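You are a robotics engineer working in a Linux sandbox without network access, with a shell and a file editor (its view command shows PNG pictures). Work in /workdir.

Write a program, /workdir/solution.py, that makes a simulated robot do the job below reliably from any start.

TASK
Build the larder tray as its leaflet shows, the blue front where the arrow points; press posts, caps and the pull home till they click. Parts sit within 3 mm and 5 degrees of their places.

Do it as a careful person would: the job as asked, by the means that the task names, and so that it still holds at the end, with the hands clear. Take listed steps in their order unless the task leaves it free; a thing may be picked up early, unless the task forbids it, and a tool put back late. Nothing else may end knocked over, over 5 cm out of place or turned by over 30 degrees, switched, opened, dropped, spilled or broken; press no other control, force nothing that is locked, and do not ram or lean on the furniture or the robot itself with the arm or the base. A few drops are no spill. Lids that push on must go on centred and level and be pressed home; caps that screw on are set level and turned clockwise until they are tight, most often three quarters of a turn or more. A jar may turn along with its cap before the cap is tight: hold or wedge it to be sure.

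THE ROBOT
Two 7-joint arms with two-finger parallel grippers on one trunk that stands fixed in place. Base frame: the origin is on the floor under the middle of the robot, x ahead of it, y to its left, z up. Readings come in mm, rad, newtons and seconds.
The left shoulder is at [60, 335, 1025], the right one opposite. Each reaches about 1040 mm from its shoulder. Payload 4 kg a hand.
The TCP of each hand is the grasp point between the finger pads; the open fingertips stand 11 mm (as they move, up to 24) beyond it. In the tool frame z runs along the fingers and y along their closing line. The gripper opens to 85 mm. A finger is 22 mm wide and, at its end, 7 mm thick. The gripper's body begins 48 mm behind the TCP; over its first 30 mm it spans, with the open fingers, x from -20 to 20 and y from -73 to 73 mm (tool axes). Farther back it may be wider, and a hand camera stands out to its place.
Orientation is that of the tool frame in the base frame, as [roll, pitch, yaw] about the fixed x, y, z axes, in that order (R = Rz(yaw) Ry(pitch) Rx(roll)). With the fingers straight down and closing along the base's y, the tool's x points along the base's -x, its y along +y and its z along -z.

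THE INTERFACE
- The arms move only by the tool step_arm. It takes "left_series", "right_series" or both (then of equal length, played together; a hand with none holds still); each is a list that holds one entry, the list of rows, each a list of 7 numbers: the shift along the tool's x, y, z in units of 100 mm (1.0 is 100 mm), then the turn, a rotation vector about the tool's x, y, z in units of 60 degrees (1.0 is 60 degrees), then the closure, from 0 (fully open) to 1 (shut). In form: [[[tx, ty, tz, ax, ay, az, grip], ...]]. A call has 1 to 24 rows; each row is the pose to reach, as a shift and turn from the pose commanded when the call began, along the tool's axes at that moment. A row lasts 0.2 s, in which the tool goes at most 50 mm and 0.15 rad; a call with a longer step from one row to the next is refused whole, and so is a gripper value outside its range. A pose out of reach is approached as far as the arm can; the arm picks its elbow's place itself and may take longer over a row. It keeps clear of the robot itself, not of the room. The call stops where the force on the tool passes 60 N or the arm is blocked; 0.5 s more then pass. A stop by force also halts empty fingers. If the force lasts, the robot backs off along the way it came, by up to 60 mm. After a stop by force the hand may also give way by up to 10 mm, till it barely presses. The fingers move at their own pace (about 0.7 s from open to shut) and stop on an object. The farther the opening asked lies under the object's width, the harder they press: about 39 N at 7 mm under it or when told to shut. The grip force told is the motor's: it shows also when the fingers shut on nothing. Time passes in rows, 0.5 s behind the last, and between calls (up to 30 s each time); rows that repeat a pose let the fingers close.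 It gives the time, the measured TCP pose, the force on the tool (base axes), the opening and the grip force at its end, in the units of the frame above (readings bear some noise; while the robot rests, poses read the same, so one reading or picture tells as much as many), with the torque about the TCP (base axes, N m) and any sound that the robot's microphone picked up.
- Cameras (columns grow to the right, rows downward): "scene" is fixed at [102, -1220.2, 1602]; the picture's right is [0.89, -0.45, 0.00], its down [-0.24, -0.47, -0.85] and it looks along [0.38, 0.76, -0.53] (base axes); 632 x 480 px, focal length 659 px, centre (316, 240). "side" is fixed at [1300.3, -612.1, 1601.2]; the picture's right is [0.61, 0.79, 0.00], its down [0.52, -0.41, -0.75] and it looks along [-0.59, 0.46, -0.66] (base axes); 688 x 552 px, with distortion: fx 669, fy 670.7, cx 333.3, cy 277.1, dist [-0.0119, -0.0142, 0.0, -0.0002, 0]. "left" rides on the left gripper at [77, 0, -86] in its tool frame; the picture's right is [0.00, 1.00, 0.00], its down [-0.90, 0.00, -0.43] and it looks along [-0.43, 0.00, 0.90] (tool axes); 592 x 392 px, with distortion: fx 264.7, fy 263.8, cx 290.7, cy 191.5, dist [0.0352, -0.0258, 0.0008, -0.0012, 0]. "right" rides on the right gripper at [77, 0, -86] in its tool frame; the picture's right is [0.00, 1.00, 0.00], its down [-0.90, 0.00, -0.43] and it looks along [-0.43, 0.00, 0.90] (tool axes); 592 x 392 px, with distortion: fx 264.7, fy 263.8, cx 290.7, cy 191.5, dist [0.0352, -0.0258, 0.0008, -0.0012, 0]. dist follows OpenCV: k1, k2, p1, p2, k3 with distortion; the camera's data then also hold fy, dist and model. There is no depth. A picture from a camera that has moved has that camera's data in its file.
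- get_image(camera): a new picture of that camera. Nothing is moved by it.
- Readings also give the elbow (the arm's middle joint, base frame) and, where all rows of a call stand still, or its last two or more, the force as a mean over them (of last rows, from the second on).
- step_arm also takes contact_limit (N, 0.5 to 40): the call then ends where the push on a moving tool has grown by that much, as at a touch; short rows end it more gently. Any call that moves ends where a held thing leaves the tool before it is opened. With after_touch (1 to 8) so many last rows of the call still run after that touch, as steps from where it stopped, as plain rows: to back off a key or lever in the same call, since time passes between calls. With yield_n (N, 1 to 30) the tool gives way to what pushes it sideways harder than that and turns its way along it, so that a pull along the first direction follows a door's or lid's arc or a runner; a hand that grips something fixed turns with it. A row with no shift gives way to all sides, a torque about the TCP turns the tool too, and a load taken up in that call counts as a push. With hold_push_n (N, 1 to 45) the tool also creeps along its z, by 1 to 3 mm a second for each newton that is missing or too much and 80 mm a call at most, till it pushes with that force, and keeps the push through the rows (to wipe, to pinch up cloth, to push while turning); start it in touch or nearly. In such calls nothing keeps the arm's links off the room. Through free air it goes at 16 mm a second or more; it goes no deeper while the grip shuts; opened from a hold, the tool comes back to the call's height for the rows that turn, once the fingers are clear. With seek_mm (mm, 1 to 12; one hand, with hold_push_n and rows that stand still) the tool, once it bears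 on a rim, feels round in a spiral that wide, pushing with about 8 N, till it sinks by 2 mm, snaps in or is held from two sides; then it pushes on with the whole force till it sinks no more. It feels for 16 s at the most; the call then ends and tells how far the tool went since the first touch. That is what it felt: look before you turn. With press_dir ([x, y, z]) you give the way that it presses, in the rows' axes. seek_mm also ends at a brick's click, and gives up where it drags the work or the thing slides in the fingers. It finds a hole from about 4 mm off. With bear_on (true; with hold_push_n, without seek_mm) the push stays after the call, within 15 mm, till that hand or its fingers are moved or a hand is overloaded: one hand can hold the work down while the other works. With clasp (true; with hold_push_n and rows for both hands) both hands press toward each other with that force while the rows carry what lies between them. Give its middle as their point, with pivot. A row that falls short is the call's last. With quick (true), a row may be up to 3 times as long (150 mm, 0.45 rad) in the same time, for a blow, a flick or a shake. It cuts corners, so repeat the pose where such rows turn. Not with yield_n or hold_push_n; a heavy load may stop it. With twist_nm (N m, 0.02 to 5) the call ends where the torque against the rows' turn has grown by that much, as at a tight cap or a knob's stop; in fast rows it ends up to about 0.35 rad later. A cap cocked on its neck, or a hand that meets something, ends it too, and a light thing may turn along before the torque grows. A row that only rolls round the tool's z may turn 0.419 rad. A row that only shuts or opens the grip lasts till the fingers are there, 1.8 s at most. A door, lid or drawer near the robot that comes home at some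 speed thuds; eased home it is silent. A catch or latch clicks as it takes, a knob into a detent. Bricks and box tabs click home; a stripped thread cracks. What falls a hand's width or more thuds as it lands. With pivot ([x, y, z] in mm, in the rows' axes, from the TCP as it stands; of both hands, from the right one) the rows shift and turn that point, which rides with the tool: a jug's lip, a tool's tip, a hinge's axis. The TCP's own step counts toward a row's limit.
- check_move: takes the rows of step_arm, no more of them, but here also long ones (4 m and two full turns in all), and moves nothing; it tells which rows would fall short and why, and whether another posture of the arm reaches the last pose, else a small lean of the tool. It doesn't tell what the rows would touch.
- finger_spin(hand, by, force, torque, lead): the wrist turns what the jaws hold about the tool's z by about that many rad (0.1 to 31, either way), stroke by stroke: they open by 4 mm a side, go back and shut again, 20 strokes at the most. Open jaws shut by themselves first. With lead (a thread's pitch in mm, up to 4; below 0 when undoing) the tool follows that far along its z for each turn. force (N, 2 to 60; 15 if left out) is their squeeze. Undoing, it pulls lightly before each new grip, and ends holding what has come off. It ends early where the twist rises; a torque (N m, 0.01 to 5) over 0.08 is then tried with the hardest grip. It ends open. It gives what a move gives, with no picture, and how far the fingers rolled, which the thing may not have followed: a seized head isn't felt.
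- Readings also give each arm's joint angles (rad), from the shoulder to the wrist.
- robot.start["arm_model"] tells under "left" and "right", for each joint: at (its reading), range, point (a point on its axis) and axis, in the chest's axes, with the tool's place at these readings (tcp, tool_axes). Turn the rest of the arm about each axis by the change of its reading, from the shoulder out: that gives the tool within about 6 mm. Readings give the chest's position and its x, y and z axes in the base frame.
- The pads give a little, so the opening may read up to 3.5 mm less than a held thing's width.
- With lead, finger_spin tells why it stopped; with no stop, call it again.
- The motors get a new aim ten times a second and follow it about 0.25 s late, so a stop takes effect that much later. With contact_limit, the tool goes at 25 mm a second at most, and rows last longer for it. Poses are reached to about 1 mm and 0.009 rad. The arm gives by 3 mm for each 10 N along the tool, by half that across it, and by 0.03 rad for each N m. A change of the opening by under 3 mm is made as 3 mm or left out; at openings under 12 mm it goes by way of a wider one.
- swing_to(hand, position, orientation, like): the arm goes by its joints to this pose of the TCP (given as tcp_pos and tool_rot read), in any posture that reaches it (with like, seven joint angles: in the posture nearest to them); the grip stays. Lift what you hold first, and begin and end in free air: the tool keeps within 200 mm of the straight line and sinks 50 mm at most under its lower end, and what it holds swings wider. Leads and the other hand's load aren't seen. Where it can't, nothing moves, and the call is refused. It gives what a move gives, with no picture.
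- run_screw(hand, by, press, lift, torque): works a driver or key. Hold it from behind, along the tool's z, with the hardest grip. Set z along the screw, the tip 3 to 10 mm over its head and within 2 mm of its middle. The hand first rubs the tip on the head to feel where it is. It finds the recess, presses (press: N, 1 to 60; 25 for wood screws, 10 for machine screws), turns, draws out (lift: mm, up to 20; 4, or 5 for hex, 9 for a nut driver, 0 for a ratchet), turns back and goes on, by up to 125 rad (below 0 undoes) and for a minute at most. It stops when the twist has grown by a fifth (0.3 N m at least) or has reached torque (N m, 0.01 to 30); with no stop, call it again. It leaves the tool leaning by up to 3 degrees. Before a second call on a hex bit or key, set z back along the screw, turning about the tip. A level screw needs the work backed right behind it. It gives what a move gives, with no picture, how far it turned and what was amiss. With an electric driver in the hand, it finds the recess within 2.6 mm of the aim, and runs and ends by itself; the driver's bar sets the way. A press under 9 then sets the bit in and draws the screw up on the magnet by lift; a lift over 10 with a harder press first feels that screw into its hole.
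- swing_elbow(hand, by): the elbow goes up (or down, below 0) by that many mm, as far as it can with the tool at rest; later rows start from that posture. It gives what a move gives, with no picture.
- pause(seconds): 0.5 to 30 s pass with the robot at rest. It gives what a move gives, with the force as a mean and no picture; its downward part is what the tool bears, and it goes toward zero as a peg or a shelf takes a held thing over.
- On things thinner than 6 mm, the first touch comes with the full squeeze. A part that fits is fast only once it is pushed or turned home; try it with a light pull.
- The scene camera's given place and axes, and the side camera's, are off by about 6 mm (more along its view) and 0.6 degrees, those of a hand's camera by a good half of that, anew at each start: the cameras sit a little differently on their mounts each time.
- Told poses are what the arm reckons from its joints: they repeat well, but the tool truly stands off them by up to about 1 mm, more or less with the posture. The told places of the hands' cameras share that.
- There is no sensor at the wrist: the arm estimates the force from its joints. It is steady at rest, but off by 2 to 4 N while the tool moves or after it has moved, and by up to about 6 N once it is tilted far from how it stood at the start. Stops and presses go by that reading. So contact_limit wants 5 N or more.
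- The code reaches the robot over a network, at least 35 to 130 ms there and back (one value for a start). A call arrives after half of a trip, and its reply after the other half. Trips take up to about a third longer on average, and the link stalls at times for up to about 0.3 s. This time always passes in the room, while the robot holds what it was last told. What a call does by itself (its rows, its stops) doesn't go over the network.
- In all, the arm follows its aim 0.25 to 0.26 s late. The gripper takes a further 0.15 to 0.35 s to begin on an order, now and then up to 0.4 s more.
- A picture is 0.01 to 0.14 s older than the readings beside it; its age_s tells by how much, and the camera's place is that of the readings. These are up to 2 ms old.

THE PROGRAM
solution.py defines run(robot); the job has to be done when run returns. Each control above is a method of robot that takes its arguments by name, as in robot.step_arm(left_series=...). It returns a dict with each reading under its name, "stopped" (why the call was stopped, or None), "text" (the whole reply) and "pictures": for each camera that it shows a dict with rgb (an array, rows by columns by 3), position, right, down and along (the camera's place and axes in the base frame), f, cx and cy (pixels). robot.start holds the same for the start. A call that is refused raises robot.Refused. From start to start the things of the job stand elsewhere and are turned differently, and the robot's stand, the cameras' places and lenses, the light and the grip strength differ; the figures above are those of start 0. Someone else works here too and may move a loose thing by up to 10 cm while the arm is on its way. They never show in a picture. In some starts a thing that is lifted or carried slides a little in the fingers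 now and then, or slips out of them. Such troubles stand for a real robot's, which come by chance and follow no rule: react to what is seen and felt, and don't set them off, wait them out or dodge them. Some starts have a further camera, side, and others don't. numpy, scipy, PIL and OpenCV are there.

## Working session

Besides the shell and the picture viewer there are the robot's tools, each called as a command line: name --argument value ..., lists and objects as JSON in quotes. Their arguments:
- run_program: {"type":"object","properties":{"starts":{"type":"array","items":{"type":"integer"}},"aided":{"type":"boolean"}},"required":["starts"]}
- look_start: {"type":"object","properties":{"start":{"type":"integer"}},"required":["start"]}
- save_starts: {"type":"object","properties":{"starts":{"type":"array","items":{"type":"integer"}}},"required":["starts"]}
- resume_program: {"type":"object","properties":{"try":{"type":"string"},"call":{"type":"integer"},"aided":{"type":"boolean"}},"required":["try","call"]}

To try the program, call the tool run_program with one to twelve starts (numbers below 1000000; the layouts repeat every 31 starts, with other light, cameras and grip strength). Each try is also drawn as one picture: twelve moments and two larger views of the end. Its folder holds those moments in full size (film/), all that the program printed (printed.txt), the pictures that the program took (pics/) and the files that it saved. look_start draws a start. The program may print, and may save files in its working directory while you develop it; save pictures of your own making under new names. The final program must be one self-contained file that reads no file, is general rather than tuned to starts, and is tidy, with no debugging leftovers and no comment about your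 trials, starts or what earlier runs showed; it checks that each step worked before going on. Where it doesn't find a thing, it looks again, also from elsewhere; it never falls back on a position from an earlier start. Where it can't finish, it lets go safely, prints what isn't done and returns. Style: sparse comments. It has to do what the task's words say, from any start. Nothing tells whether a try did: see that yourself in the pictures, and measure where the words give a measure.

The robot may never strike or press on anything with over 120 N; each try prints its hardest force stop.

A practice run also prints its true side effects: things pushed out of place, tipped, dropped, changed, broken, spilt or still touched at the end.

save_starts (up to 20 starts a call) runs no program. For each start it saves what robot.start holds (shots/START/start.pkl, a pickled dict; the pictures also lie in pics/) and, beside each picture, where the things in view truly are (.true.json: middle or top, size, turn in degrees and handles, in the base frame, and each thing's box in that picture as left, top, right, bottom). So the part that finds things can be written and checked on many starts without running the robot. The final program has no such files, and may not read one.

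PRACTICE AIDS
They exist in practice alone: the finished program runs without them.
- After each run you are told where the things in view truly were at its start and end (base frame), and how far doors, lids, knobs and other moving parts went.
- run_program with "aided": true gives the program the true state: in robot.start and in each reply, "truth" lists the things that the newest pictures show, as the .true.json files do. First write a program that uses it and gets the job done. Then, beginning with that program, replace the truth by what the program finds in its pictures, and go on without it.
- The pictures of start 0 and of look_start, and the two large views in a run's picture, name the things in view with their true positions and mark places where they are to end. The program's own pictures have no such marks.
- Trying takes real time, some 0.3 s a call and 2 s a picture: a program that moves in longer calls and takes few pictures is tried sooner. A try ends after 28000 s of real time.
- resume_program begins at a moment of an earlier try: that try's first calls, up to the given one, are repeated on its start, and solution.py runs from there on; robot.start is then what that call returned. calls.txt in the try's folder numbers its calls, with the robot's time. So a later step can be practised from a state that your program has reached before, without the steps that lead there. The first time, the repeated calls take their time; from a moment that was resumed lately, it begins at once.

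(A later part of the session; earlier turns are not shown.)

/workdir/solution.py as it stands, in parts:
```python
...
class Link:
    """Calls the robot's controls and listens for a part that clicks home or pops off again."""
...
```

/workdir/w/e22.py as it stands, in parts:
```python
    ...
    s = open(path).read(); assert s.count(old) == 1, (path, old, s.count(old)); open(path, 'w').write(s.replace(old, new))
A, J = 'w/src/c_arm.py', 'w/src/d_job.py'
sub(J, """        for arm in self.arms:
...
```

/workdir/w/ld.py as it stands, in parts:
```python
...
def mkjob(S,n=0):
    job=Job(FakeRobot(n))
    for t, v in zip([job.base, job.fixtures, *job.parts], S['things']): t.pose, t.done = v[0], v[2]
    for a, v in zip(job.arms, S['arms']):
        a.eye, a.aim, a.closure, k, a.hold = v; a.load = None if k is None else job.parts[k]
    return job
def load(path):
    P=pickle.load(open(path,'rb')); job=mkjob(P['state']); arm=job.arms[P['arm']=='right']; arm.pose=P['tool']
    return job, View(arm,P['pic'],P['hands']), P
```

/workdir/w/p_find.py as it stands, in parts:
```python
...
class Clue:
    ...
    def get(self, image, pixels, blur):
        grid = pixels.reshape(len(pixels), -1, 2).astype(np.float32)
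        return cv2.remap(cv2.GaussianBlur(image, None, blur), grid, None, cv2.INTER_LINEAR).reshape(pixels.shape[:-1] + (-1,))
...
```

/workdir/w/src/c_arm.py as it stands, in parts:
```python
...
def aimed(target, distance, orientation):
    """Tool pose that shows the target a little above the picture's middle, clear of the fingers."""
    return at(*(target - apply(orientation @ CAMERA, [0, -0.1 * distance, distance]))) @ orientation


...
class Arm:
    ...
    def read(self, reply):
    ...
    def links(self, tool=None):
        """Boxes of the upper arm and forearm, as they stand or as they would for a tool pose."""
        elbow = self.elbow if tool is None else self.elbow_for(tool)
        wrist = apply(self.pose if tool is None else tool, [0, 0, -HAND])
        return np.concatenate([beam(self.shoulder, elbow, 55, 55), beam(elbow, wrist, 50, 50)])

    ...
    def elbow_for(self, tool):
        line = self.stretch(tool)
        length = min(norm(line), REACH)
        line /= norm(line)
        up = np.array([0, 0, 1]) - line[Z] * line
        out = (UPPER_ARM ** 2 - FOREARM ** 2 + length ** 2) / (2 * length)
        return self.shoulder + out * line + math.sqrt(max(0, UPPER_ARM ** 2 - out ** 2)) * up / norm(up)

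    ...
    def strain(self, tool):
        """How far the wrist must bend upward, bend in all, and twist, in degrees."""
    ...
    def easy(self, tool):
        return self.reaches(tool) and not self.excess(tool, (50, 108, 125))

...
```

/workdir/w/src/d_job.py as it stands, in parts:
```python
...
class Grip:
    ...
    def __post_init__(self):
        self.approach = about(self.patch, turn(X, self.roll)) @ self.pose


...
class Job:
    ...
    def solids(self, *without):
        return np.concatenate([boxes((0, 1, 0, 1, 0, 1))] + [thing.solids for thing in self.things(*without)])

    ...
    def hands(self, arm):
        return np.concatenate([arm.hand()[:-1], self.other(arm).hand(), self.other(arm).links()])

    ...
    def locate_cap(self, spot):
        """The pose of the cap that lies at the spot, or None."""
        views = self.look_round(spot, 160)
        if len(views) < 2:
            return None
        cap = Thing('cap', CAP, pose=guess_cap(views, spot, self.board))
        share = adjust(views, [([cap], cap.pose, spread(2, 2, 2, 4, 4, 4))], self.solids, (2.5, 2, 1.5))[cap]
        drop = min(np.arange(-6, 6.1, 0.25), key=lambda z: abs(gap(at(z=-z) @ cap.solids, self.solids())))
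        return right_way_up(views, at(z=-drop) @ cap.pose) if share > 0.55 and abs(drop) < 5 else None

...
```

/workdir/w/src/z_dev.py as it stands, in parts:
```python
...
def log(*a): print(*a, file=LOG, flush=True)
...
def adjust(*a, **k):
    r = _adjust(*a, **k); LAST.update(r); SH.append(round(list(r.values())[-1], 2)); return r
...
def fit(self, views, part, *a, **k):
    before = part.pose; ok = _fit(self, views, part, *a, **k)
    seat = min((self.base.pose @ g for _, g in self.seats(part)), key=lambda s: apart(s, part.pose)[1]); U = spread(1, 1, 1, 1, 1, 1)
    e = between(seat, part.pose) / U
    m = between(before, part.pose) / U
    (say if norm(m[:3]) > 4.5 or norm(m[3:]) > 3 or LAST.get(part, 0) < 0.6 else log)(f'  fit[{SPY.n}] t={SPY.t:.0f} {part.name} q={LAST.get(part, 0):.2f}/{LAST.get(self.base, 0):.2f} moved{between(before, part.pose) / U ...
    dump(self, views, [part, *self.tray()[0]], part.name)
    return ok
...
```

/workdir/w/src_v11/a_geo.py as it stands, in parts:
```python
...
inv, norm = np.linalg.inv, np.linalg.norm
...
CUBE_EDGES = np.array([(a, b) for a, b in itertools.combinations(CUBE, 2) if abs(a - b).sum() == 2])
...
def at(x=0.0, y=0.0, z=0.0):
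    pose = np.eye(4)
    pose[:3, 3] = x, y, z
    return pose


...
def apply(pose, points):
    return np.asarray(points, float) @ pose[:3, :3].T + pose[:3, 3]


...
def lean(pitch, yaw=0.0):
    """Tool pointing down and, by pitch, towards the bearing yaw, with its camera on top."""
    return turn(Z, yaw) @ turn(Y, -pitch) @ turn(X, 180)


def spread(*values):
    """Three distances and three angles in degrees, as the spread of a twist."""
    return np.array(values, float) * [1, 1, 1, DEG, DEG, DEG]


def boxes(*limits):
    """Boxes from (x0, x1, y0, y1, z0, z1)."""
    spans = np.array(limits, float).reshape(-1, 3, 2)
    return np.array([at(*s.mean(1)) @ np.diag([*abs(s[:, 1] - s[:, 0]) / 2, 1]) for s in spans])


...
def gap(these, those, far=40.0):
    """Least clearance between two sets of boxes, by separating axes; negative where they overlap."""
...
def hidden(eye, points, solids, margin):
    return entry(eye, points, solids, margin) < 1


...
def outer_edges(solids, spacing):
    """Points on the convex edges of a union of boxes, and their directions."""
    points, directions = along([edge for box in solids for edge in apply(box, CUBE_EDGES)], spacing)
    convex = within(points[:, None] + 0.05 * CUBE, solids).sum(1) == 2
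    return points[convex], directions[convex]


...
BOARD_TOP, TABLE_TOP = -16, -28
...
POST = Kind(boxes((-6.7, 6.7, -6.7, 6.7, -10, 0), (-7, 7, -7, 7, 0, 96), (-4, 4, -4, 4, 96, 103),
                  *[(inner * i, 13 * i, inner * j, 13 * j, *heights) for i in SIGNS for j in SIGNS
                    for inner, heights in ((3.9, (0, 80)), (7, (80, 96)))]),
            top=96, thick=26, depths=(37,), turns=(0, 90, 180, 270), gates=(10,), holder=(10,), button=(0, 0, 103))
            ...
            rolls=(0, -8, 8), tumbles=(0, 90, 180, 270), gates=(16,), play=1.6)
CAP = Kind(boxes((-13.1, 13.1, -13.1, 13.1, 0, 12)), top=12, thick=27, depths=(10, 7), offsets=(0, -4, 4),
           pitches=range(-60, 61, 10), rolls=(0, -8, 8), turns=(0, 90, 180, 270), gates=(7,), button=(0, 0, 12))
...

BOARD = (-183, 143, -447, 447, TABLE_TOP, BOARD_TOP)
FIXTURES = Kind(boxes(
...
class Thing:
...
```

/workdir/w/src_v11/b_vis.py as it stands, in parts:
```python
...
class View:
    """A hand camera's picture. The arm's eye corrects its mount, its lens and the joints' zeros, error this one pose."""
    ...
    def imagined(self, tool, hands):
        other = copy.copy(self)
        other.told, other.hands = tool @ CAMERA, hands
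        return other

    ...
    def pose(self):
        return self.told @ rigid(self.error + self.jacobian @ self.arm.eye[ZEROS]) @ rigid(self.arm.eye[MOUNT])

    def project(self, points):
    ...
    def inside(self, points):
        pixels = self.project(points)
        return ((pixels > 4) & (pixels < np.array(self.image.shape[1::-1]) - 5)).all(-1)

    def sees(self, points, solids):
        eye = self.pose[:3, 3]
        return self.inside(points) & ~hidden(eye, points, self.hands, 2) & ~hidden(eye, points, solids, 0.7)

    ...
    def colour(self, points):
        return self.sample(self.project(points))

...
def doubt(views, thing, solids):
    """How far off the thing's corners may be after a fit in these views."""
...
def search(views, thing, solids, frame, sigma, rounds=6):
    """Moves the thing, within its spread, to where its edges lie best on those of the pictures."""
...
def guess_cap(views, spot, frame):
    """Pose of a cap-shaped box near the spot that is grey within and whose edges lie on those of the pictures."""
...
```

View /workdir/w/z.png

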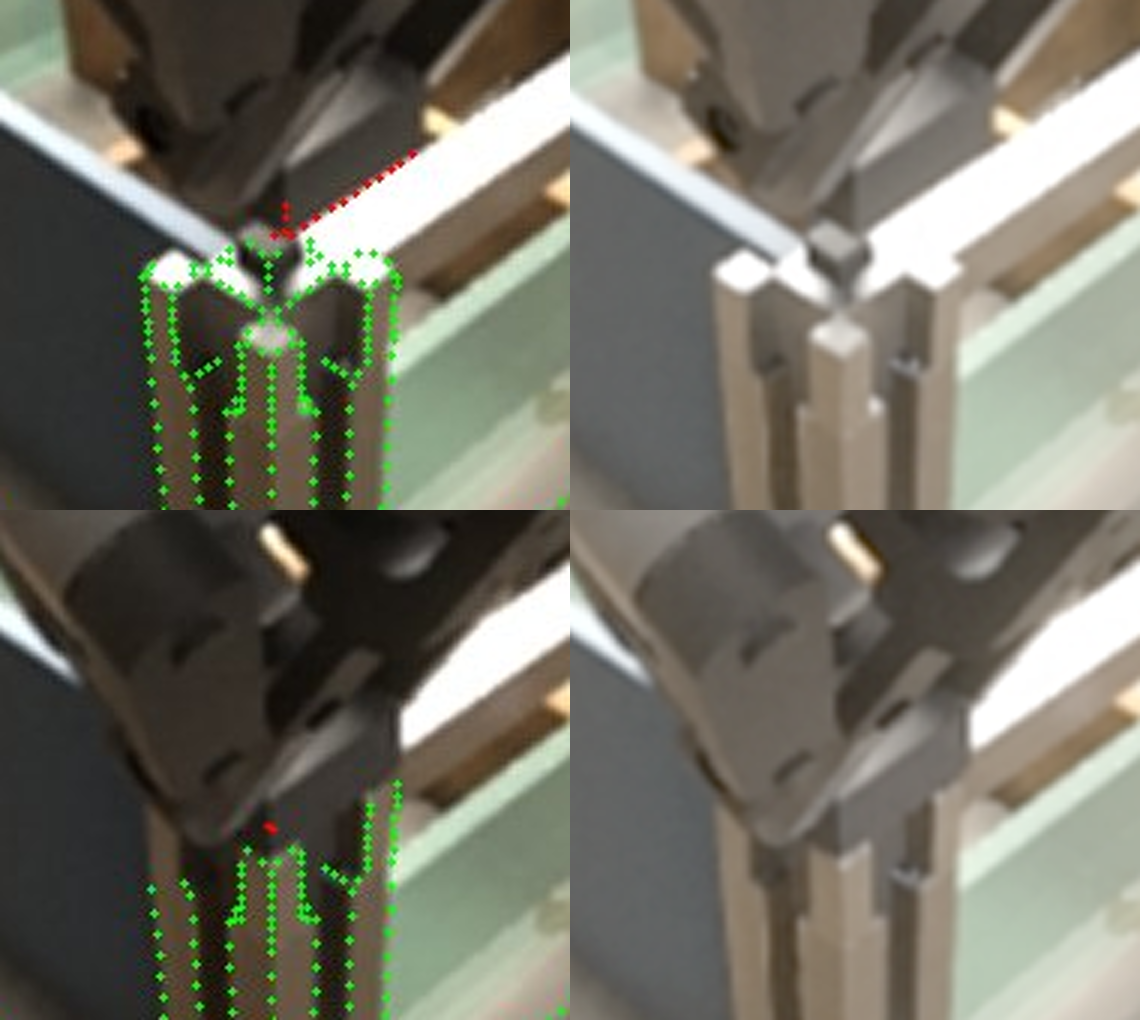

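```bash
cd /workdir; cat w/t72.py; ls w/*.py | tr '\n' ' '; cat w/lib.py 2>/dev/null | head -40
```

```text
exec(open('/workdir/w/rp.py').read())
np.set_printoptions(suppress=True,linewidth=200)
P=pics('040_start2012')
yc=float(sys.argv[1]); name=sys.argv[2]
job=mkjob(); job.base.pose=at(715,yc,767.5)
k=[p.name for p in job.parts].index(name)
for i,p in enumerate(job.parts): p.done=i<k
job.lay_out(767.5); part=job.parts[k]
for a in job.arms:
    job.last_view[a]=views(job,[[p for p in P if p[1]==a.name][0]])[0]
    a.can_follow=lambda *x,**k:True
    a.move=lambda *x,**k:None
job.open_wide=lambda a:None
def put(a,T): a.pose=a.aim=T; a.elbow=a.elbow_for(T)
for arm in job.arms[::-1]:
  for pitch in (0,10,20,30,40,50,60):
    row=[]
    for yaw in (0,90,180,270):
        seat=job.base.pose@part.seat@turn(Z,yaw); g=grip_pose(CAP,pitch,10)[0]
        put(job.other(arm),job.other(arm).park); job.other(arm).opening=85
        if delivery_cost(arm,CAP,seat,g,job.solids(part))==math.inf: row.append('-'); continue
        arm.load,arm.hold,arm.opening=part,inv(g),26
        T=[raised(seat,h)@g for h in (21,2)]; put(arm,T[0]); part.pose=T[0]@arm.hold
        try: job.watch(arm,part,T); row.append('ok')
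        except Setback: row.append('FAIL')
        arm.load=None
    print(arm.name,pitch,row,flush=True)
w/cal1.py w/cal2.py w/capfit.py w/drop.py w/e1.py w/e10.py w/e11.py w/e12.py w/e13.py w/e2.py w/e20.py w/e21.py w/e22.py w/e3.py w/e4.py w/e5.py w/e6.py w/e7.py w/e8.py w/e9.py w/ex1.py w/ex2.py w/ex3.py w/ex4.py w/ex5.py w/ex6.py w/ex7.py w/ex8.py w/exp1.py w/exp2.py w/final_v1.py w/final_v1_copy.py w/geo.py w/kin.py w/ld.py w/lib0.py w/meas.py w/mont.py w/p_find.py w/p_grip.py w/rp.py w/sheet.py w/sheet2.py w/show.py w/sub.py w/t1.py w/t10.py w/t11.py w/t12.py w/t13.py w/t14.py w/t15.py w/t2.py w/t20.py w/t21.py w/t22.py w/t23.py w/t3.py w/t30.py w/t31.py w/t32.py w/t33.py w/t34.py w/t35.py w/t36.py w/t37.py w/t38.py w/t39.py w/t4.py w/t40.py w/t41.py w/t42.py w/t43.py w/t44.py w/t45.py w/t46.py w/t47.py w/t48.py w/t49.py w/t5.py w/t50.py w/t51.py w/t52.py w/t53.py w/t54.py w/t55.py w/t6.py w/t60.py w/t61.py w/t62.py w/t63.py w/t64.py w/t65.py w/t66.py w/t67.py w/t68.py w/t69.py w/t7.py w/t70.py w/t71.py w/t72.py w/t73.py w/t74.py w/t8.py w/t9.py w/vis0.py 
```

```bash
cd /workdir; cat w/rp.py; cat w/ld.py | head -50
```

```text
"""Views from a run folder's pics (final build, no states)."""
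import sys,json,glob,os,pickle,types
import numpy as np
src=''.join(open(f).read() for f in sorted(glob.glob('/workdir/w/src/[a-y]_*.py')))
exec(compile(src,'sol','exec'))
def mkjob():
    st=pickle.load(open(sorted(glob.glob('/workdir/shots/*/start.pkl'))[0],'rb'))
    return Job(types.SimpleNamespace(start=st))
def pics(run):
    return sorted((int(os.path.basename(f).split('_')[0]),os.path.basename(f).split('_')[1][:-5],f) for f in glob.glob(f'/workdir/runs/{run}/pics/*.json') if 'left' in f or 'right' in f)
def picture(f):
    d=json.load(open(f)); d['rgb']=cv2.imread(f[:-5]+'.png')[...,::-1]; return d
def tool_of(f):
    d=json.load(open(f)); C=np.eye(4); C[:3,:3]=Rotation.from_matrix(np.array([d['right'],d['down'],d['along']]).T).as_matrix(); C[:3,3]=d['position']
    return C@inv(CAMERA)
def views(job,entries,openings=(85,56,27,6)):
    out=[]
    for n,name,f in entries:
        arm=job.arms[name=='right']
        hands=[tool_of(f)@hand_solids(o)[:-1] for o in openings]
        hands+=[tool_of(g)@hand_solids(o) for m,other,g in entries if other!=name for o in openings]
        out.append(View(arm,picture(f),np.concatenate(hands)))
    return out
def calib(job,P):
    first=[p for p in P if p[0]>0][:9]
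    vs=[views(job,[p],(85,))[0] for p in first]
    job.base.pose=guess_base(vs[0])
    search(vs[:1], job.base, job.solids(job.base), job.base.pose, spread(5, 5, 12, 0, 0, 2))
    adjust(vs[:1], [([job.base], job.base.pose, spread(9, 9, 20, 0, 0, 3))], job.solids, (5, 3, 2))
    job.lay_out(job.base.pose[Z,3])
    s=adjust(vs, [([job.base], job.base.pose, spread(9, 9, 9, 0, 0, 1))], job.solids, (12, 9, 7, 5, 3, 2, 1.5), calibrate=True)[job.base]
    job.lay_out(job.base.pose[Z,3])
    return s
def groups(P):
    out=[]
    for p in P:
        if out and p[0]==out[-1][-1][0]+1 and len(out[-1])==1 and p[1]=='right': out[-1].append(p)
        else: out.append([p])
    return out
def draw(view,things,solids,scale=2):
    im=cv2.resize(np.ascontiguousarray(view.image[...,::-1]).astype(np.uint8),None,fx=scale,fy=scale,interpolation=cv2.INTER_CUBIC)
    for t in things:
        pts,_=view.visible(t,solids(t))
        for u,v in view.project(apply(t.pose,pts)) if len(pts) else []:
            cv2.circle(im,(int((u+.5)*scale),int((v+.5)*scale)),1,(0,0,255),-1)
    return im
import pickle,sys,glob,os,time
for f in sorted(glob.glob('/workdir/w/src/[a-y]_*.py')): exec(compile(open(f).read(),f,'exec'))
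np.set_printoptions(precision=2, suppress=True, linewidth=200)
class FakeRobot:
    def __init__(s,n=0): s.start=pickle.load(open(f'/workdir/shots/{n}/start.pkl','rb'))
def mkjob(S,n=0):
    job=Job(FakeRobot(n))
    for t, v in zip([job.base, job.fixtures, *job.parts], S['things']): t.pose, t.done = v[0], v[2]
    for a, v in zip(job.arms, S['arms']):
        a.eye, a.aim, a.closure, k, a.hold = v; a.load = None if k is None else job.parts[k]
    return job
def load(path):
    P=pickle.load(open(path,'rb')); job=mkjob(P['state']); arm=job.arms[P['arm']=='right']; arm.pose=P['tool']
    return job, View(arm,P['pic'],P['hands']), P
```

```bash
cd /workdir; cat > w/t80.py <<'EOF'
exec(open('/workdir/w/ld.py').read())
def pair(run,n):
    Ps=[pickle.load(open(f'/workdir/runs/{run}/p{k:04d}.pkl','rb')) for k in (n-1,n)]
    job=mkjob(Ps[1]['state']); vs=[]
    for P in Ps:
        arm=job.arms[P['arm']=='right']; arm.pose=P['tool']; arm.elbow=arm.elbow_for(arm.pose)
        line=[l for l in open(f'/workdir/runs/{run}/moves.txt') if int(l.split()[0])<n and l.split()[3]==arm.name[0]][-1]
        arm.joints=np.array(re.search(r'q \[(.*?)\]',line)[1].split(),float); arm.opening=float(re.search(r' w ([\d.]+)',line)[1])
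        vs.append(View(arm,P['pic'],P['hands'])); job.last_view[arm]=vs[-1]
    return job,vs,Ps[1]['truth']
if __name__=='__main__':
    job,vs,truth=pair('044_start2018',823)
    arm=job.arms[1]; part=arm.load; v=vs[0]
    part.pose=at(z=-3.3)@part.pose
    pts=apply(part.pose,part.kind.edges[0]); eye=v.pose[:3,3]
    free=~hidden(eye,pts,part.solids,-.02)&~hidden(eye,pts,job.solids(part),.7)
    print(free.sum(),[(k,int((hidden(eye,pts,b[None],2)&free).sum()),int((hidden(eye,pts,b[None],0)&free).sum())) for k,b in enumerate(arm.hand())])
    print(arm.pose.round(2))
    helper=job.arms[0]; world=job.solids(part)
    tools=[at(z=19)@arm.pose,arm.pose]
    ghosts = [Thing(part.name, part.kind, pose=tool @ arm.hold) for tool in tools]
    busy = [np.concatenate([arm.hand(tool), arm.links(tool)]) for tool in tools]
    own = [job.last_view[arm].imagined(tool, arm.hand(tool)[:-1]) for tool in tools]
    taken = np.concatenate([*busy, *(ghost.solids for ghost in ghosts), arm.hand(at(z=60) @ tools[0]), arm.links()])
    target, options = np.mean([ghost.centre for ghost in ghosts], 0), []
    for bearing, pitch, distance in itertools.product(range(-30, 106, 15), (48, 60, 72), (210, 260, 330)):
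        tool = aimed(target, distance, lean(pitch, -helper.side * bearing))
        hand = helper.hand(tool, 85)
        views = [job.last_view[helper].imagined(tool, np.concatenate([hand[:-1], b])) for b in busy]
        options.append((round(sum(doubt(pair, ghost, world) for *pair, ghost in zip(own, views, ghosts)),2),bearing,pitch,distance,bool(helper.easy(tool)),round(gap(hand, world)),round(gap(np.concatenate([hand, helper.links(tool)]), taken)),np.round(helper.strain(tool))))
    for o in sorted(options,key=lambda o:o[0])[:12]: print(o)
    print()
    for o in [o for o in sorted(options,key=lambda o:o[0]) if o[4] and o[5]>15 and o[6]>30][:8]: print(o)
    im=cv2.resize(np.clip((v.image[...,::-1]/255.)**.55*255,0,255).astype(np.uint8),None,fx=6,fy=6,interpolation=cv2.INTER_CUBIC)
    for k,b in enumerate(arm.hand()[:11]):
        for e in apply(b,CUBE_EDGES):
            p=(v.project(e)+.5)*6; cv2.line(im,tuple(p[0].astype(int)),tuple(p[1].astype(int)),[(0,0,255),(0,255,0),(255,0,0),(0,255,255),(255,0,255)][k%5],1)
    cv2.imwrite('w/z.png',im[500:1300,1300:2200])
EOF
OMP_NUM_THREADS=1 python3 w/t80.py
```

```text
81 [(0, 15, 11), (1, 5, 0), (2, 0, 0), (3, 0, 0), (4, 0, 0), (5, 51, 38), (6, 31, 26), (7, 39, 32), (8, 50, 32), (9, 0, 0), (10, 27, 14), (11, 0, 0), (12, 0, 0), (13, 0, 0), (14, 0, 0), (15, 0, 0)]
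[[  0.87   0.     0.49 615.12]
 [  0.01  -1.    -0.01 221.4 ]
 [  0.49   0.01  -0.87 893.55]
 [  0.     0.     0.     1.  ]]
(1.05, 0, 72, 210, False, 40, -35, array([58., 92., 45.]))
(1.4, 105, 72, 210, False, 40, 40, array([-25., 120.,  55.]))
(1.48, 0, 72, 260, False, 40, 1, array([51., 90., 55.]))
(1.56, 15, 72, 260, False, 40, 15, array([ 66., 107.,  28.]))
(1.56, 105, 72, 260, False, 40, 40, array([-24., 127.,  45.]))
(1.57, 15, 72, 210, False, 40, -4, array([ 73., 101.,  20.]))
(1.58, -15, 72, 260, False, 40, 21, array([16., 72., 73.]))
(1.59, -15, 72, 210, False, 40, -19, array([24., 74., 68.]))
(1.6, 75, 72, 210, True, 40, 26, array([-24.,  85.,  78.]))
(1.61, 105, 60, 210, False, 40, 33, array([-37., 112.,  71.]))
(1.68, 90, 72, 210, True, 40, 36, array([-31., 100.,  75.]))
(1.72, -30, 72, 210, True, 40, -51, array([ 0., 71., 75.]))

(1.68, 90, 72, 210, True, 40, 36, array([-31., 100.,  75.]))
(1.74, 75, 72, 260, True, 40, 40, array([-27.,  90.,  78.]))
(1.86, 90, 72, 260, True, 40, 40, array([-31., 105.,  71.]))
(1.93, 75, 72, 330, True, 40, 40, array([-30.,  97.,  76.]))
(2.05, 75, 60, 260, True, 40, 38, array([-33.,  83.,  74.]))
(2.05, 90, 60, 260, True, 40, 40, array([-38.,  99.,  74.]))
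(2.16, 75, 60, 330, True, 40, 40, array([-36.,  91.,  71.]))
(2.35, 90, 48, 260, True, 40, 34, array([-46.,  93.,  75.]))
```

View /workdir/w/z.png

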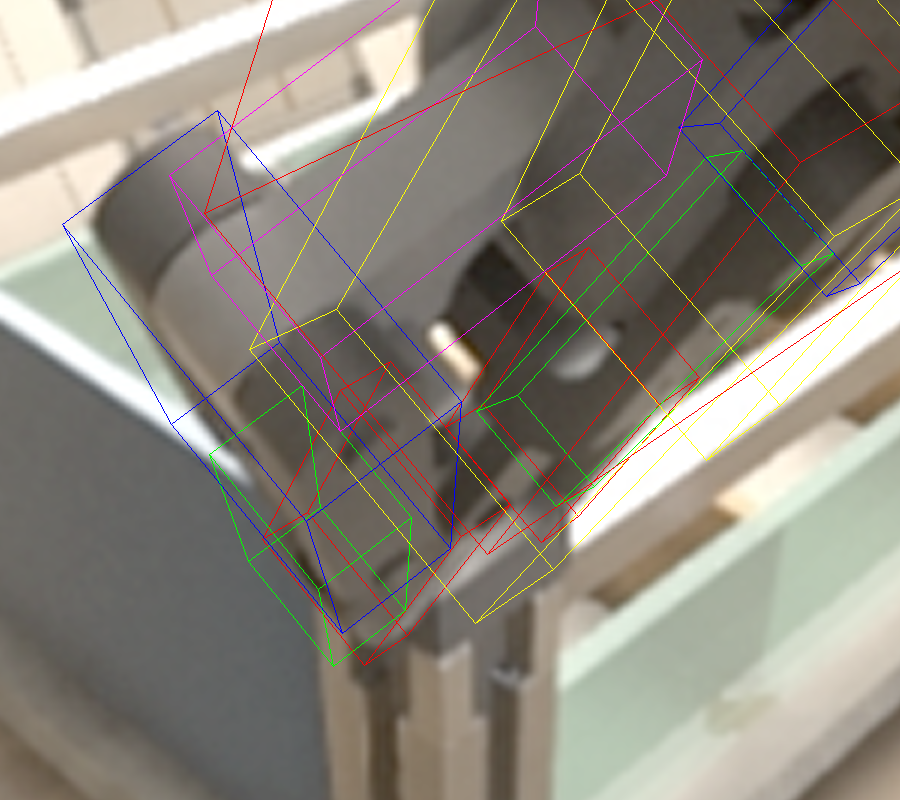

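```bash
cd /workdir; python3 - <<'EOF'
import json,glob
f=sorted(glob.glob('shots/*/pics/*true.json'))[0]
d=json.load(open(f)); d=d if isinstance(d,list) else d.get('things',d)
seen=set()
for t in d:
    if t['name'] not in seen: seen.add(t['name']); print({k:v for k,v in t.items() if k!='box'})
EOF
cat w/capfit.py | head -40
```

```text
{'name': 'side pane', 'centre': [695.0, 390.0, 785.0], 'size': [284.0, 6.0, 58.0], 'yaw': 0.0, 'tilt': 0, 'foot_top_z': [756.0, 814.0]}
{'name': 'gallery rail', 'centre': [695.0, 235.0, 770.0], 'size': [284.0, 12.0, 12.0], 'yaw': 0.0, 'tilt': 0, 'foot_top_z': [764.0, 776.0]}
{'name': 'front panel', 'centre': [763.0, -448.0, 803.0], 'size': [6.0, 164.0, 94.0], 'yaw': -90.0, 'tilt': 0, 'foot_top_z': [756.0, 850.0]}
{'name': 'back panel', 'centre': [763.0, -396.0, 803.0], 'size': [6.0, 164.0, 94.0], 'yaw': -90.0, 'tilt': 0, 'foot_top_z': [756.0, 850.0]}
{'name': 'long divider', 'centre': [695.0, 288.0, 781.0], 'size': [292.0, 6.0, 50.0], 'yaw': 0.0, 'tilt': 0, 'foot_top_z': [756.0, 806.0]}
{'name': 'cross divider', 'centre': [763.0, -344.0, 781.0], 'size': [6.0, 172.0, 50.0], 'yaw': -90.0, 'tilt': 0, 'foot_top_z': [756.0, 806.0]}
{'name': 'corner post', 'centre': [625.0, -271.0, 811.0], 'size': [26.0, 26.0, 113.0], 'yaw': -90.0, 'tilt': 0, 'foot_top_z': [755.0, 868.0]}
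{'name': 'post cap', 'centre': [550.0, -314.0, 758.0], 'size': [27.0, 27.0, 12.0], 'yaw': -34.0, 'tilt': 0, 'foot_top_z': [752.0, 764.0]}
def guess_cap(views, spot, frame):
    """Pose of a cap-shaped box near the spot, grey within and with its edges on those of the pictures."""
    rng, half = np.random.default_rng(0), (CAP.high - CAP.low) / 2
    pairs = np.array([(a, b) for a, b in itertools.combinations(CUBE, 2) if abs(a - b).sum() == 2])
    faces = pairs.mean(1)
    points = (faces[:, None] + np.linspace(-0.8, 0.8, 5)[:, None] * (pairs[:, :1] - faces[:, None])) * half
    greys = [greyness(view, frame) for view in views]
    poses = at(*spot) @ rigid(np.c_[rng.normal(size=(20000, 3)) * 5, Rotation.random(20000, random_state=0).as_rotvec()])
    for size in np.geomspace(1, 0.06, 14):
        score = 0
        for view, grey in zip(views, greys):
            world = np.einsum('nij,epj->nepi', poses[:, :3, :3], points) + poses[:, None, None, :3, 3]
            pixels = view.project(world)
            middle = view.project(poses[:, None, None, :3, 3])
            eye = np.einsum('nji,nj->ni', poses[:, :3, :3], view.pose[:3, 3] - poses[:, :3, 3])
            shown = (eye[:, None] * faces > half).any(2)
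            tangent = (pixels[:, :, -1] - pixels[:, :, 0])[:, :, None]
            length = norm(tangent, axis=-1) + 1e-6
            blur = 0.6 + 2 * size
            soft = cv2.GaussianBlur(np.log(view.image.mean(2) + 15), None, blur)
            slopes = np.dstack([cv2.Sobel(soft, cv2.CV_32F, dx, 1 - dx, scale=0.125 * (blur + 0.5)) for dx in (1, 0)])
            slope = view.sample(pixels, slopes)
            slope = abs(slope[..., 0] * tangent[..., 1] - slope[..., 1] * tangent[..., 0]) / length
            edge = ((slope / (slope + 0.04) - 0.3) * length * shown[..., None]).sum((1, 2)) / 1500
            within = view.sample(middle + 0.88 * (pixels - middle), grey)
            score = score + edge + 1.0 * np.minimum(within, 0.7).mean((1, 2, 3))
        best = poses[np.argsort(-score)[:max(10, int(300 * size))]]
        poses = best[rng.integers(len(best), size=3000)] @ rigid(rng.normal(size=(3000, 6)) * spread(2.5, 2.5, 2.5, 12, 12, 12) * size)
        poses[:len(best)] = best
    return poses[0] @ at(z=-half[Z]), score.max() / len(views)
```

```bash
cd /workdir; cat > w/t81.py <<'EOF'
exec(open('/workdir/w/t80.py').read().split("if __name__")[0])
import multiprocessing as mp
cases=[]
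for f in sorted(glob.glob('/workdir/runs/*/log.txt')):
    run=f.split('/')[-2]
    for l in open(f):
        m=re.match(r'  fit\[(\d+)\].* cap \d q=.*seat\[(.*?)\] true',l)
        if m and os.path.exists(f'/workdir/runs/{run}/p{int(m[1])-1:04d}.pkl'): cases.append((run,int(m[1])))
_hs=hand_solids
def one(a):
    (run,n),half,slim=a
    CAP.solids=boxes((-half,half,-half,half,0,12)); CAP.edges=outer_edges(CAP.solids,5)
    try: job,vs,truth=pair(run,n)
    except Exception as e: return None
    for x in job.arms: x.eye=np.r_[x.eye,np.zeros(16-len(x.eye))]
    arm=next((x for x in job.arms if x.load),None)
    if arm is None or arm.load.kind is not CAP: return None
    part=arm.load
    if slim:
        for v in vs:
            h=v.hands.copy()
            for k in (3,8,15+3,15+8): h[k]=h[k]@np.diag([slim/20,1,1,1])
            v.hands=h
    part.pose=arm.pose@arm.hold
    t=min(truth,key=lambda t:norm(part.centre-t['centre']) if t['name']=='post cap' else 999)
    post=min(truth,key=lambda u:norm(np.subtract(t['centre'],u['centre'])) if u['name']=='corner post' else 999)
    mine=min((p for p in job.parts if p.kind is POST),key=lambda p:norm(p.centre-post['centre']))
    for k in range(2):
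        job.fit(vs,part,arm.pose@at(z=12),spread(2.5,.6,2.5,.5,2,.4))
    return (part.centre-mine.centre+[0,0,0.5])-np.subtract(t['centre'],post['centre'])
if __name__=='__main__':
    cases=[c for c in cases if c[0][:3]!='044' or c[1]<835 or c[1]>900]
    print(len(cases),{r for r,_ in cases})
    with mp.Pool(os.cpu_count()) as pool:
        for half,slim in eval(sys.argv[1]):
            R=pool.map(one,[(c,half,slim) for c in cases]); E=np.array([r for r in R if r is not None])
            print(half,slim,len(E),'mean',E.mean(0),'rms',np.sqrt((E**2).mean(0)),'max',abs(E).max(0),'n>1.5',(abs(E)>1.5).sum(0),flush=True)
EOF
nproc; OMP_NUM_THREADS=1 timeout 560 python3 w/t81.py "[(13.1,0),(13.3,0),(13.5,0),(13.1,12),(13.3,12),(13.5,12)]"
```

```text
2
123 {'042_start2018', '036_start2003', '044_start2018', '023_start102', '026_start102', '022_start5', '035_start2002', '024_start123', '035_start2001', '038_start2009', '033_start1', '036_start2004'}
13.1 0 93 mean [0.2  0.09 0.14] rms [0.6  0.54 2.31] max [ 2.26  1.27 18.75] n>1.5 [ 2  0 10]
13.3 0 93 mean [0.11 0.13 0.01] rms [0.58 0.51 0.76] max [2.02 1.17 2.8 ] n>1.5 [2 0 7]
13.5 0 93 mean [ 0.06  0.09 -0.08] rms [0.61 0.52 0.58] max [1.86 1.23 1.74] n>1.5 [3 0 1]
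```

```bash
cd /workdir; pgrep -fa t81 | head -3; OMP_NUM_THREADS=1 timeout 560 python3 w/t81.py "[(13.5,12),(13.5,15)]" | tail -2
```

```text
13.5 12 93 mean [ 0.06  0.14 -0.09] rms [0.61 0.5  0.59] max [1.86 1.23 2.  ] n>1.5 [3 0 1]
13.5 15 93 mean [ 0.07  0.13 -0.06] rms [0.61 0.51 0.55] max [1.87 1.23 1.46] n>1.5 [2 0 0]
```

```bash
cd /workdir; cat > w/t82.py <<'EOF'
exec(open('/workdir/w/ld.py').read())
import multiprocessing as mp
def view_of(job,run,n):
    P=pickle.load(open(f'/workdir/runs/{run}/p{n:04d}.pkl','rb')); arm=job.arms[P['arm']=='right']; arm.pose=P['tool']
    line=[l for l in open(f'/workdir/runs/{run}/moves.txt') if int(l.split()[0])<n and l.split()[3]==arm.name[0]][-1]
    arm.joints=np.array(re.search(r'q \[(.*?)\]',line)[1].split(),float)
    return View(arm,P['pic'],P['hands'])
def job_of(run,n):
    P=pickle.load(open(f'/workdir/runs/{run}/p{n:04d}.pkl','rb')); job=mkjob(P['state'])
    for x in job.arms: x.eye=np.r_[x.eye,np.zeros(16-len(x.eye))]
    return job,P['truth']
cases=[]
for f in sorted(glob.glob('/workdir/runs/*/log.txt')):
    run=f.split('/')[-2]
    if run<'030': continue
    for l in open(f):
        m=re.match(r'  cap\[(\d+)-(\d+)\] spot \[(.*?)\] q \[(.*?)\] \[',l)
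        if m:
            ns=[k for k in range(int(m[1])+1,int(m[2])+1) if os.path.exists(f'/workdir/runs/{run}/p{k:04d}.pkl')]
            if len(ns)>=2: cases.append((run,ns,np.array(m[3].split(),float)))
def one(a):
    (run,ns,spot),half=a
    CAP.solids=boxes((-half,half,-half,half,0,12)); CAP.edges=None; CAP.__post_init__()
    job,truth=job_of(run,ns[-1]); views=[view_of(job,run,n) for n in ns]; spot=apply(job.base.pose,spot)
    cap = Thing('cap', CAP, pose=guess_cap(views, spot, job.board))
    share = adjust(views, [([cap], cap.pose, spread(2, 2, 2, 4, 4, 4))], job.solids, (2.5, 2, 1.5))[cap]
    drop = min(np.arange(-6, 6.1, 0.25), key=lambda z: abs(gap(at(z=-z) @ cap.solids, job.solids())))
    e=[np.nan]*3
    if truth:
        t=min(truth,key=lambda t:norm(cap.centre-t['centre']))
        if norm(cap.centre-t['centre'])<15: e=cap.centre-t['centre']
    return [share,drop,*e]
if __name__=='__main__':
    cases=cases[::max(1,len(cases)//24)]; print(len(cases))
    with mp.Pool(2) as pool:
        for half in (13.1,13.5):
            R=np.array(pool.map(one,[(c,half) for c in cases]))
            print(half,'share',np.sort(R[:,0]).round(2),'drop',abs(R[:,1]).max(),'rms',np.sqrt(np.nanmean(R[:,2:]**2,0)),np.nanmax(abs(R[:,2:]),0),flush=True)
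EOF
OMP_NUM_THREADS=1 timeout 560 python3 w/t82.py
```

```text
35
13.1 share [0.64 0.72 0.78 0.8  0.81 0.83 0.83 0.84 0.84 0.84 0.85 0.85 0.86 0.86 0.86 0.86 0.87 0.87 0.87 0.88 0.88 0.88 0.89 0.9  0.9  0.9  0.91 0.91 0.91 0.91 0.92 0.93 0.94 0.94 0.95] drop 1.25 rms [0.48 0.4  0.46] [0.88 1.09 0.87]
13.5 share [0.68 0.7  0.72 0.73 0.73 0.73 0.74 0.78 0.78 0.79 0.8  0.8  0.8  0.8  0.8  0.8  0.82 0.82 0.83 0.83 0.84 0.84 0.84 0.84 0.85 0.88 0.89 0.9  0.9  0.92 0.93 0.93 0.94 0.94 0.95] drop 4.25 rms [0.49 0.4  0.59] [1.04 0.97 0.99]
```

```bash
cd /workdir; sed -i 's/for half in (13.1,13.5):/for half in (13.4,13.5):/; s/flush=True)$/[(c[:2],r.round(2)) for c,r in zip(cases,R) if abs(r[1])>1.5],flush=True)/' w/t82.py; OMP_NUM_THREADS=1 timeout 570 python3 w/t82.py
```

```text
35
13.4 share [0.74 0.75 0.76 0.78 0.78 0.79 0.79 0.81 0.81 0.81 0.81 0.82 0.83 0.84 0.85 0.85 0.85 0.86 0.87 0.87 0.87 0.88 0.88 0.88 0.89 0.9  0.9  0.91 0.92 0.92 0.92 0.93 0.93 0.96 0.96] drop 3.0 rms [0.47 0.4  0.49] [1.01 0.98 0.81] [(('037_start2008', [83, 86]), array([ 0.92, -2.5 ,   nan,   nan,   nan])), (('039_start2011', [71, 74]), array([ 0.9, -3. ,  nan,  nan,  nan])), (('039_start2040', [47, 50, 53]), array([ 0.84, -2.25,   nan,   nan,   nan]))]
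13.5 share [0.68 0.7  0.72 0.73 0.73 0.73 0.74 0.78 0.78 0.79 0.8  0.8  0.8  0.8  0.8  0.8  0.82 0.82 0.83 0.83 0.84 0.84 0.84 0.84 0.85 0.88 0.89 0.9  0.9  0.92 0.93 0.93 0.94 0.94 0.95] drop 4.25 rms [0.49 0.4  0.59] [1.04 0.97 0.99] [(('037_start2008', [83, 86]), array([ 0.92, -3.5 ,   nan,   nan,   nan])), (('039_start2011', [71, 74]), array([ 0.9 , -4.25,   nan,   nan,   nan])), (('039_start2040', [47, 50, 53]), array([ 0.82, -2.5 ,   nan,   nan,   nan]))]
```

```bash
cd /workdir; OMP_NUM_THREADS=1 timeout 560 python3 w/t81.py "[(13.4,0)]" | tail -1
```

```text
13.4 0 93 mean [ 0.08  0.14 -0.08] rms [0.57 0.52 0.62] max [1.82 1.2  1.74] n>1.5 [2 0 3]
```

```bash
cd /workdir; python3 - <<'EOF'
def sub(path, old, new):
    s = open(path).read(); assert s.count(old) == 1, (path, old, s.count(old)); open(path, 'w').write(s.replace(old, new))
sub('w/src/a_geo.py', "boxes((-13.1, 13.1, -13.1, 13.1, 0, 12))", "boxes((-13.4, 13.4, -13.4, 13.4, 0, 12))")
sub('w/src/d_job.py', "abs(gap(at(z=-z) @ cap.solids, self.solids())))", "abs(gap(at(z=-z) @ cap.solids, self.solids())) + 0.4 * abs(z))")
sub('w/t82.py', "abs(gap(at(z=-z) @ cap.solids, job.solids())))", "abs(gap(at(z=-z) @ cap.solids, job.solids()))+.4*abs(z))")
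sub('w/t82.py', "(13.4,13.5)", "(13.4,)")
sub('w/t82.py', "    return [share,drop,*e]", "    if cap.pose[2,2]<.97 and cap.pose[2,2]>-.97: print(run,apply(inv(job.board),cap.centre),cap.pose[:3,2],drop,gap(cap.solids,job.solids()))\n    return [share,drop,*e]")
EOF
OMP_NUM_THREADS=1 timeout 570 python3 w/t82.py | cut -c1-260
```

```text
35
13.4 share [0.74 0.75 0.76 0.78 0.78 0.79 0.79 0.81 0.81 0.81 0.81 0.82 0.83 0.84 0.85 0.85 0.85 0.86 0.87 0.87 0.87 0.88 0.88 0.88 0.89 0.9  0.9  0.91 0.92 0.92 0.92 0.93 0.93 0.96 0.96] drop 3.0 rms [0.47 0.4  0.49] [1.01 0.98 0.81] [(('037_start2008', [83, 
031_start2 [-196.96 -362.45  -15.53] [ 0.56 -0.1  -0.82] 0.0 -0.08946852050195275
036_start2004 [-118.61 -458.04  -16.35] [-0.    0.47 -0.88] -1.25 -1.1111853995622312
039_start2011 [   9.44 -455.16  -16.41] [-0.03  0.48 -0.88] -3.0 -2.7262375267065977
037_start2008 [  71.17 -454.96  -15.89] [-0.03  0.54 -0.84] -2.25 -2.0289092216321194
039_start2040 [-180.15 -455.17  -15.77] [ 0.03 -0.53  0.85] -2.0 -1.8294813132585261
```

```bash
cd /workdir; cat > w/t83.py <<'EOF'
exec(open('/workdir/w/t82.py').read().split("cases=[]")[0])
run='042_start2018'
for f in sorted(glob.glob(f'/workdir/runs/{run}/p0*.pkl')):
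    n=int(f[-8:-4])
    if n<70 or n>560: continue
    job,_=job_of(run,n); v=view_of(job,run,n); eye=apply(inv(job.board),v.pose[:3,3]); out=[]
    for name,axis,c,span in (('-y',1,-447,(-170,130)),('+y',1,447,(-170,130)),('-x',0,-183,(-430,430))):
        s=np.arange(-10,10.1,.25); o=np.arange(*span,3.0)
        P=np.zeros((len(o),len(s),3)); P[...,axis]=c+s; P[...,1-axis]=o[:,None]; P[...,2]=BOARD_TOP
        W=apply(job.board,P); ok=v.sees(W[:,40],job.solids(job.fixtures))&v.inside(W).all(1)&(norm(W[:,40]-v.pose[:3,3],axis=1)<260)
        if ok.sum()<15: continue
        prof=np.median(v.colour(W[ok]).mean(2),0); d=abs(prof[4:]-prof[:-4]); out.append((name,float(c+s[2:-2][d.argmax()]),round(float(d.max()))))
    if out: print(n,eye.round(),out)
EOF
OMP_NUM_THREADS=1 timeout 500 python3 w/t83.py | head -24
```

```text
78 [-183. -191.  113.] [('-x', -184.25, 28)]
83 [-143. -335.  133.] [('-x', -185.0, 12)]
86 [-289. -285.  105.] [('-x', -184.75, 38)]
101 [-110. -544.  113.] [('-y', -453.25, 36), ('-x', -185.0, 12)]
104 [-132. -397.  135.] [('-y', -445.5, 13), ('-x', -183.75, 13)]
109 [-210. -487.  130.] [('-y', -445.5, 35), ('-x', -184.0, 40)]
115 [ -98. -131.  133.] [('-x', -184.5, 9)]
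118 [-179.    3.  114.] [('-x', -183.75, 29)]
121 [-180. -169.  113.] [('-x', -184.5, 41)]
131 [ -93. -257.  135.] [('-x', -184.5, 14)]
134 [-116. -364.  134.] [('-x', -185.25, 5)]
137 [-167. -341.  139.] [('-x', -184.0, 30)]
259 [-91. 179. 217.] [('-x', -185.0, 6)]
264 [-90. 179. 196.] [('-x', -185.25, 6)]
309 [ -50. -151.  199.] [('-x', -185.0, 10)]
314 [ -50. -149.  194.] [('-x', -184.75, 7)]
355 [  2. -40. 160.] [('-x', -184.5, 16)]
497 [ 22. 420. 221.] [('+y', 444.0, 9)]
537 [-89. -40. 222.] [('-x', -185.25, 10)]
```

```bash
cd /workdir; sed -i 's/^BOARD = (-183, 143, -447, 447,/BOARD = (-185, 145, -445, 445,/' w/src/a_geo.py; grep -n "^BOARD =" w/src/a_geo.py; rm -rf w/src_v12; cp -r w/src w/src_v12; cat w/src/[a-y]_*.py > solution.py; python3 -m py_compile solution.py; cp solution.py w/final_v2.py; wc -l solution.py; python3 -m pyflakes solution.py 2>&1 | head; grep -n "def seated" -B3 solution.py | head; OMP_NUM_THREADS=1 timeout 300 python3 - <<'EOF'
exec(open('/workdir/w/ld.py').read())
class R:
    start={}; Refused=KeyError
    def a(s,t): return {'text':t}
L=Link(R())
for t in ('x\nheard: snap\n','nothing','heard: pop','heard: snap, pop','heard: pop, snap','heard: thud\npopular'): L('a',t=t); print(L.clicked,end=' ')
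EOF
```

```text
269:BOARD = (-185, 145, -445, 445, TABLE_TOP, BOARD_TOP)
1919 solution.py
python3.13: No module named pyflakes
1786-    def fast(self, part):
1787-        return bool(part and part.kind.button) and self.robot.clicked
1788-
1789:    def seated(self, part):
True True False False True True 
```

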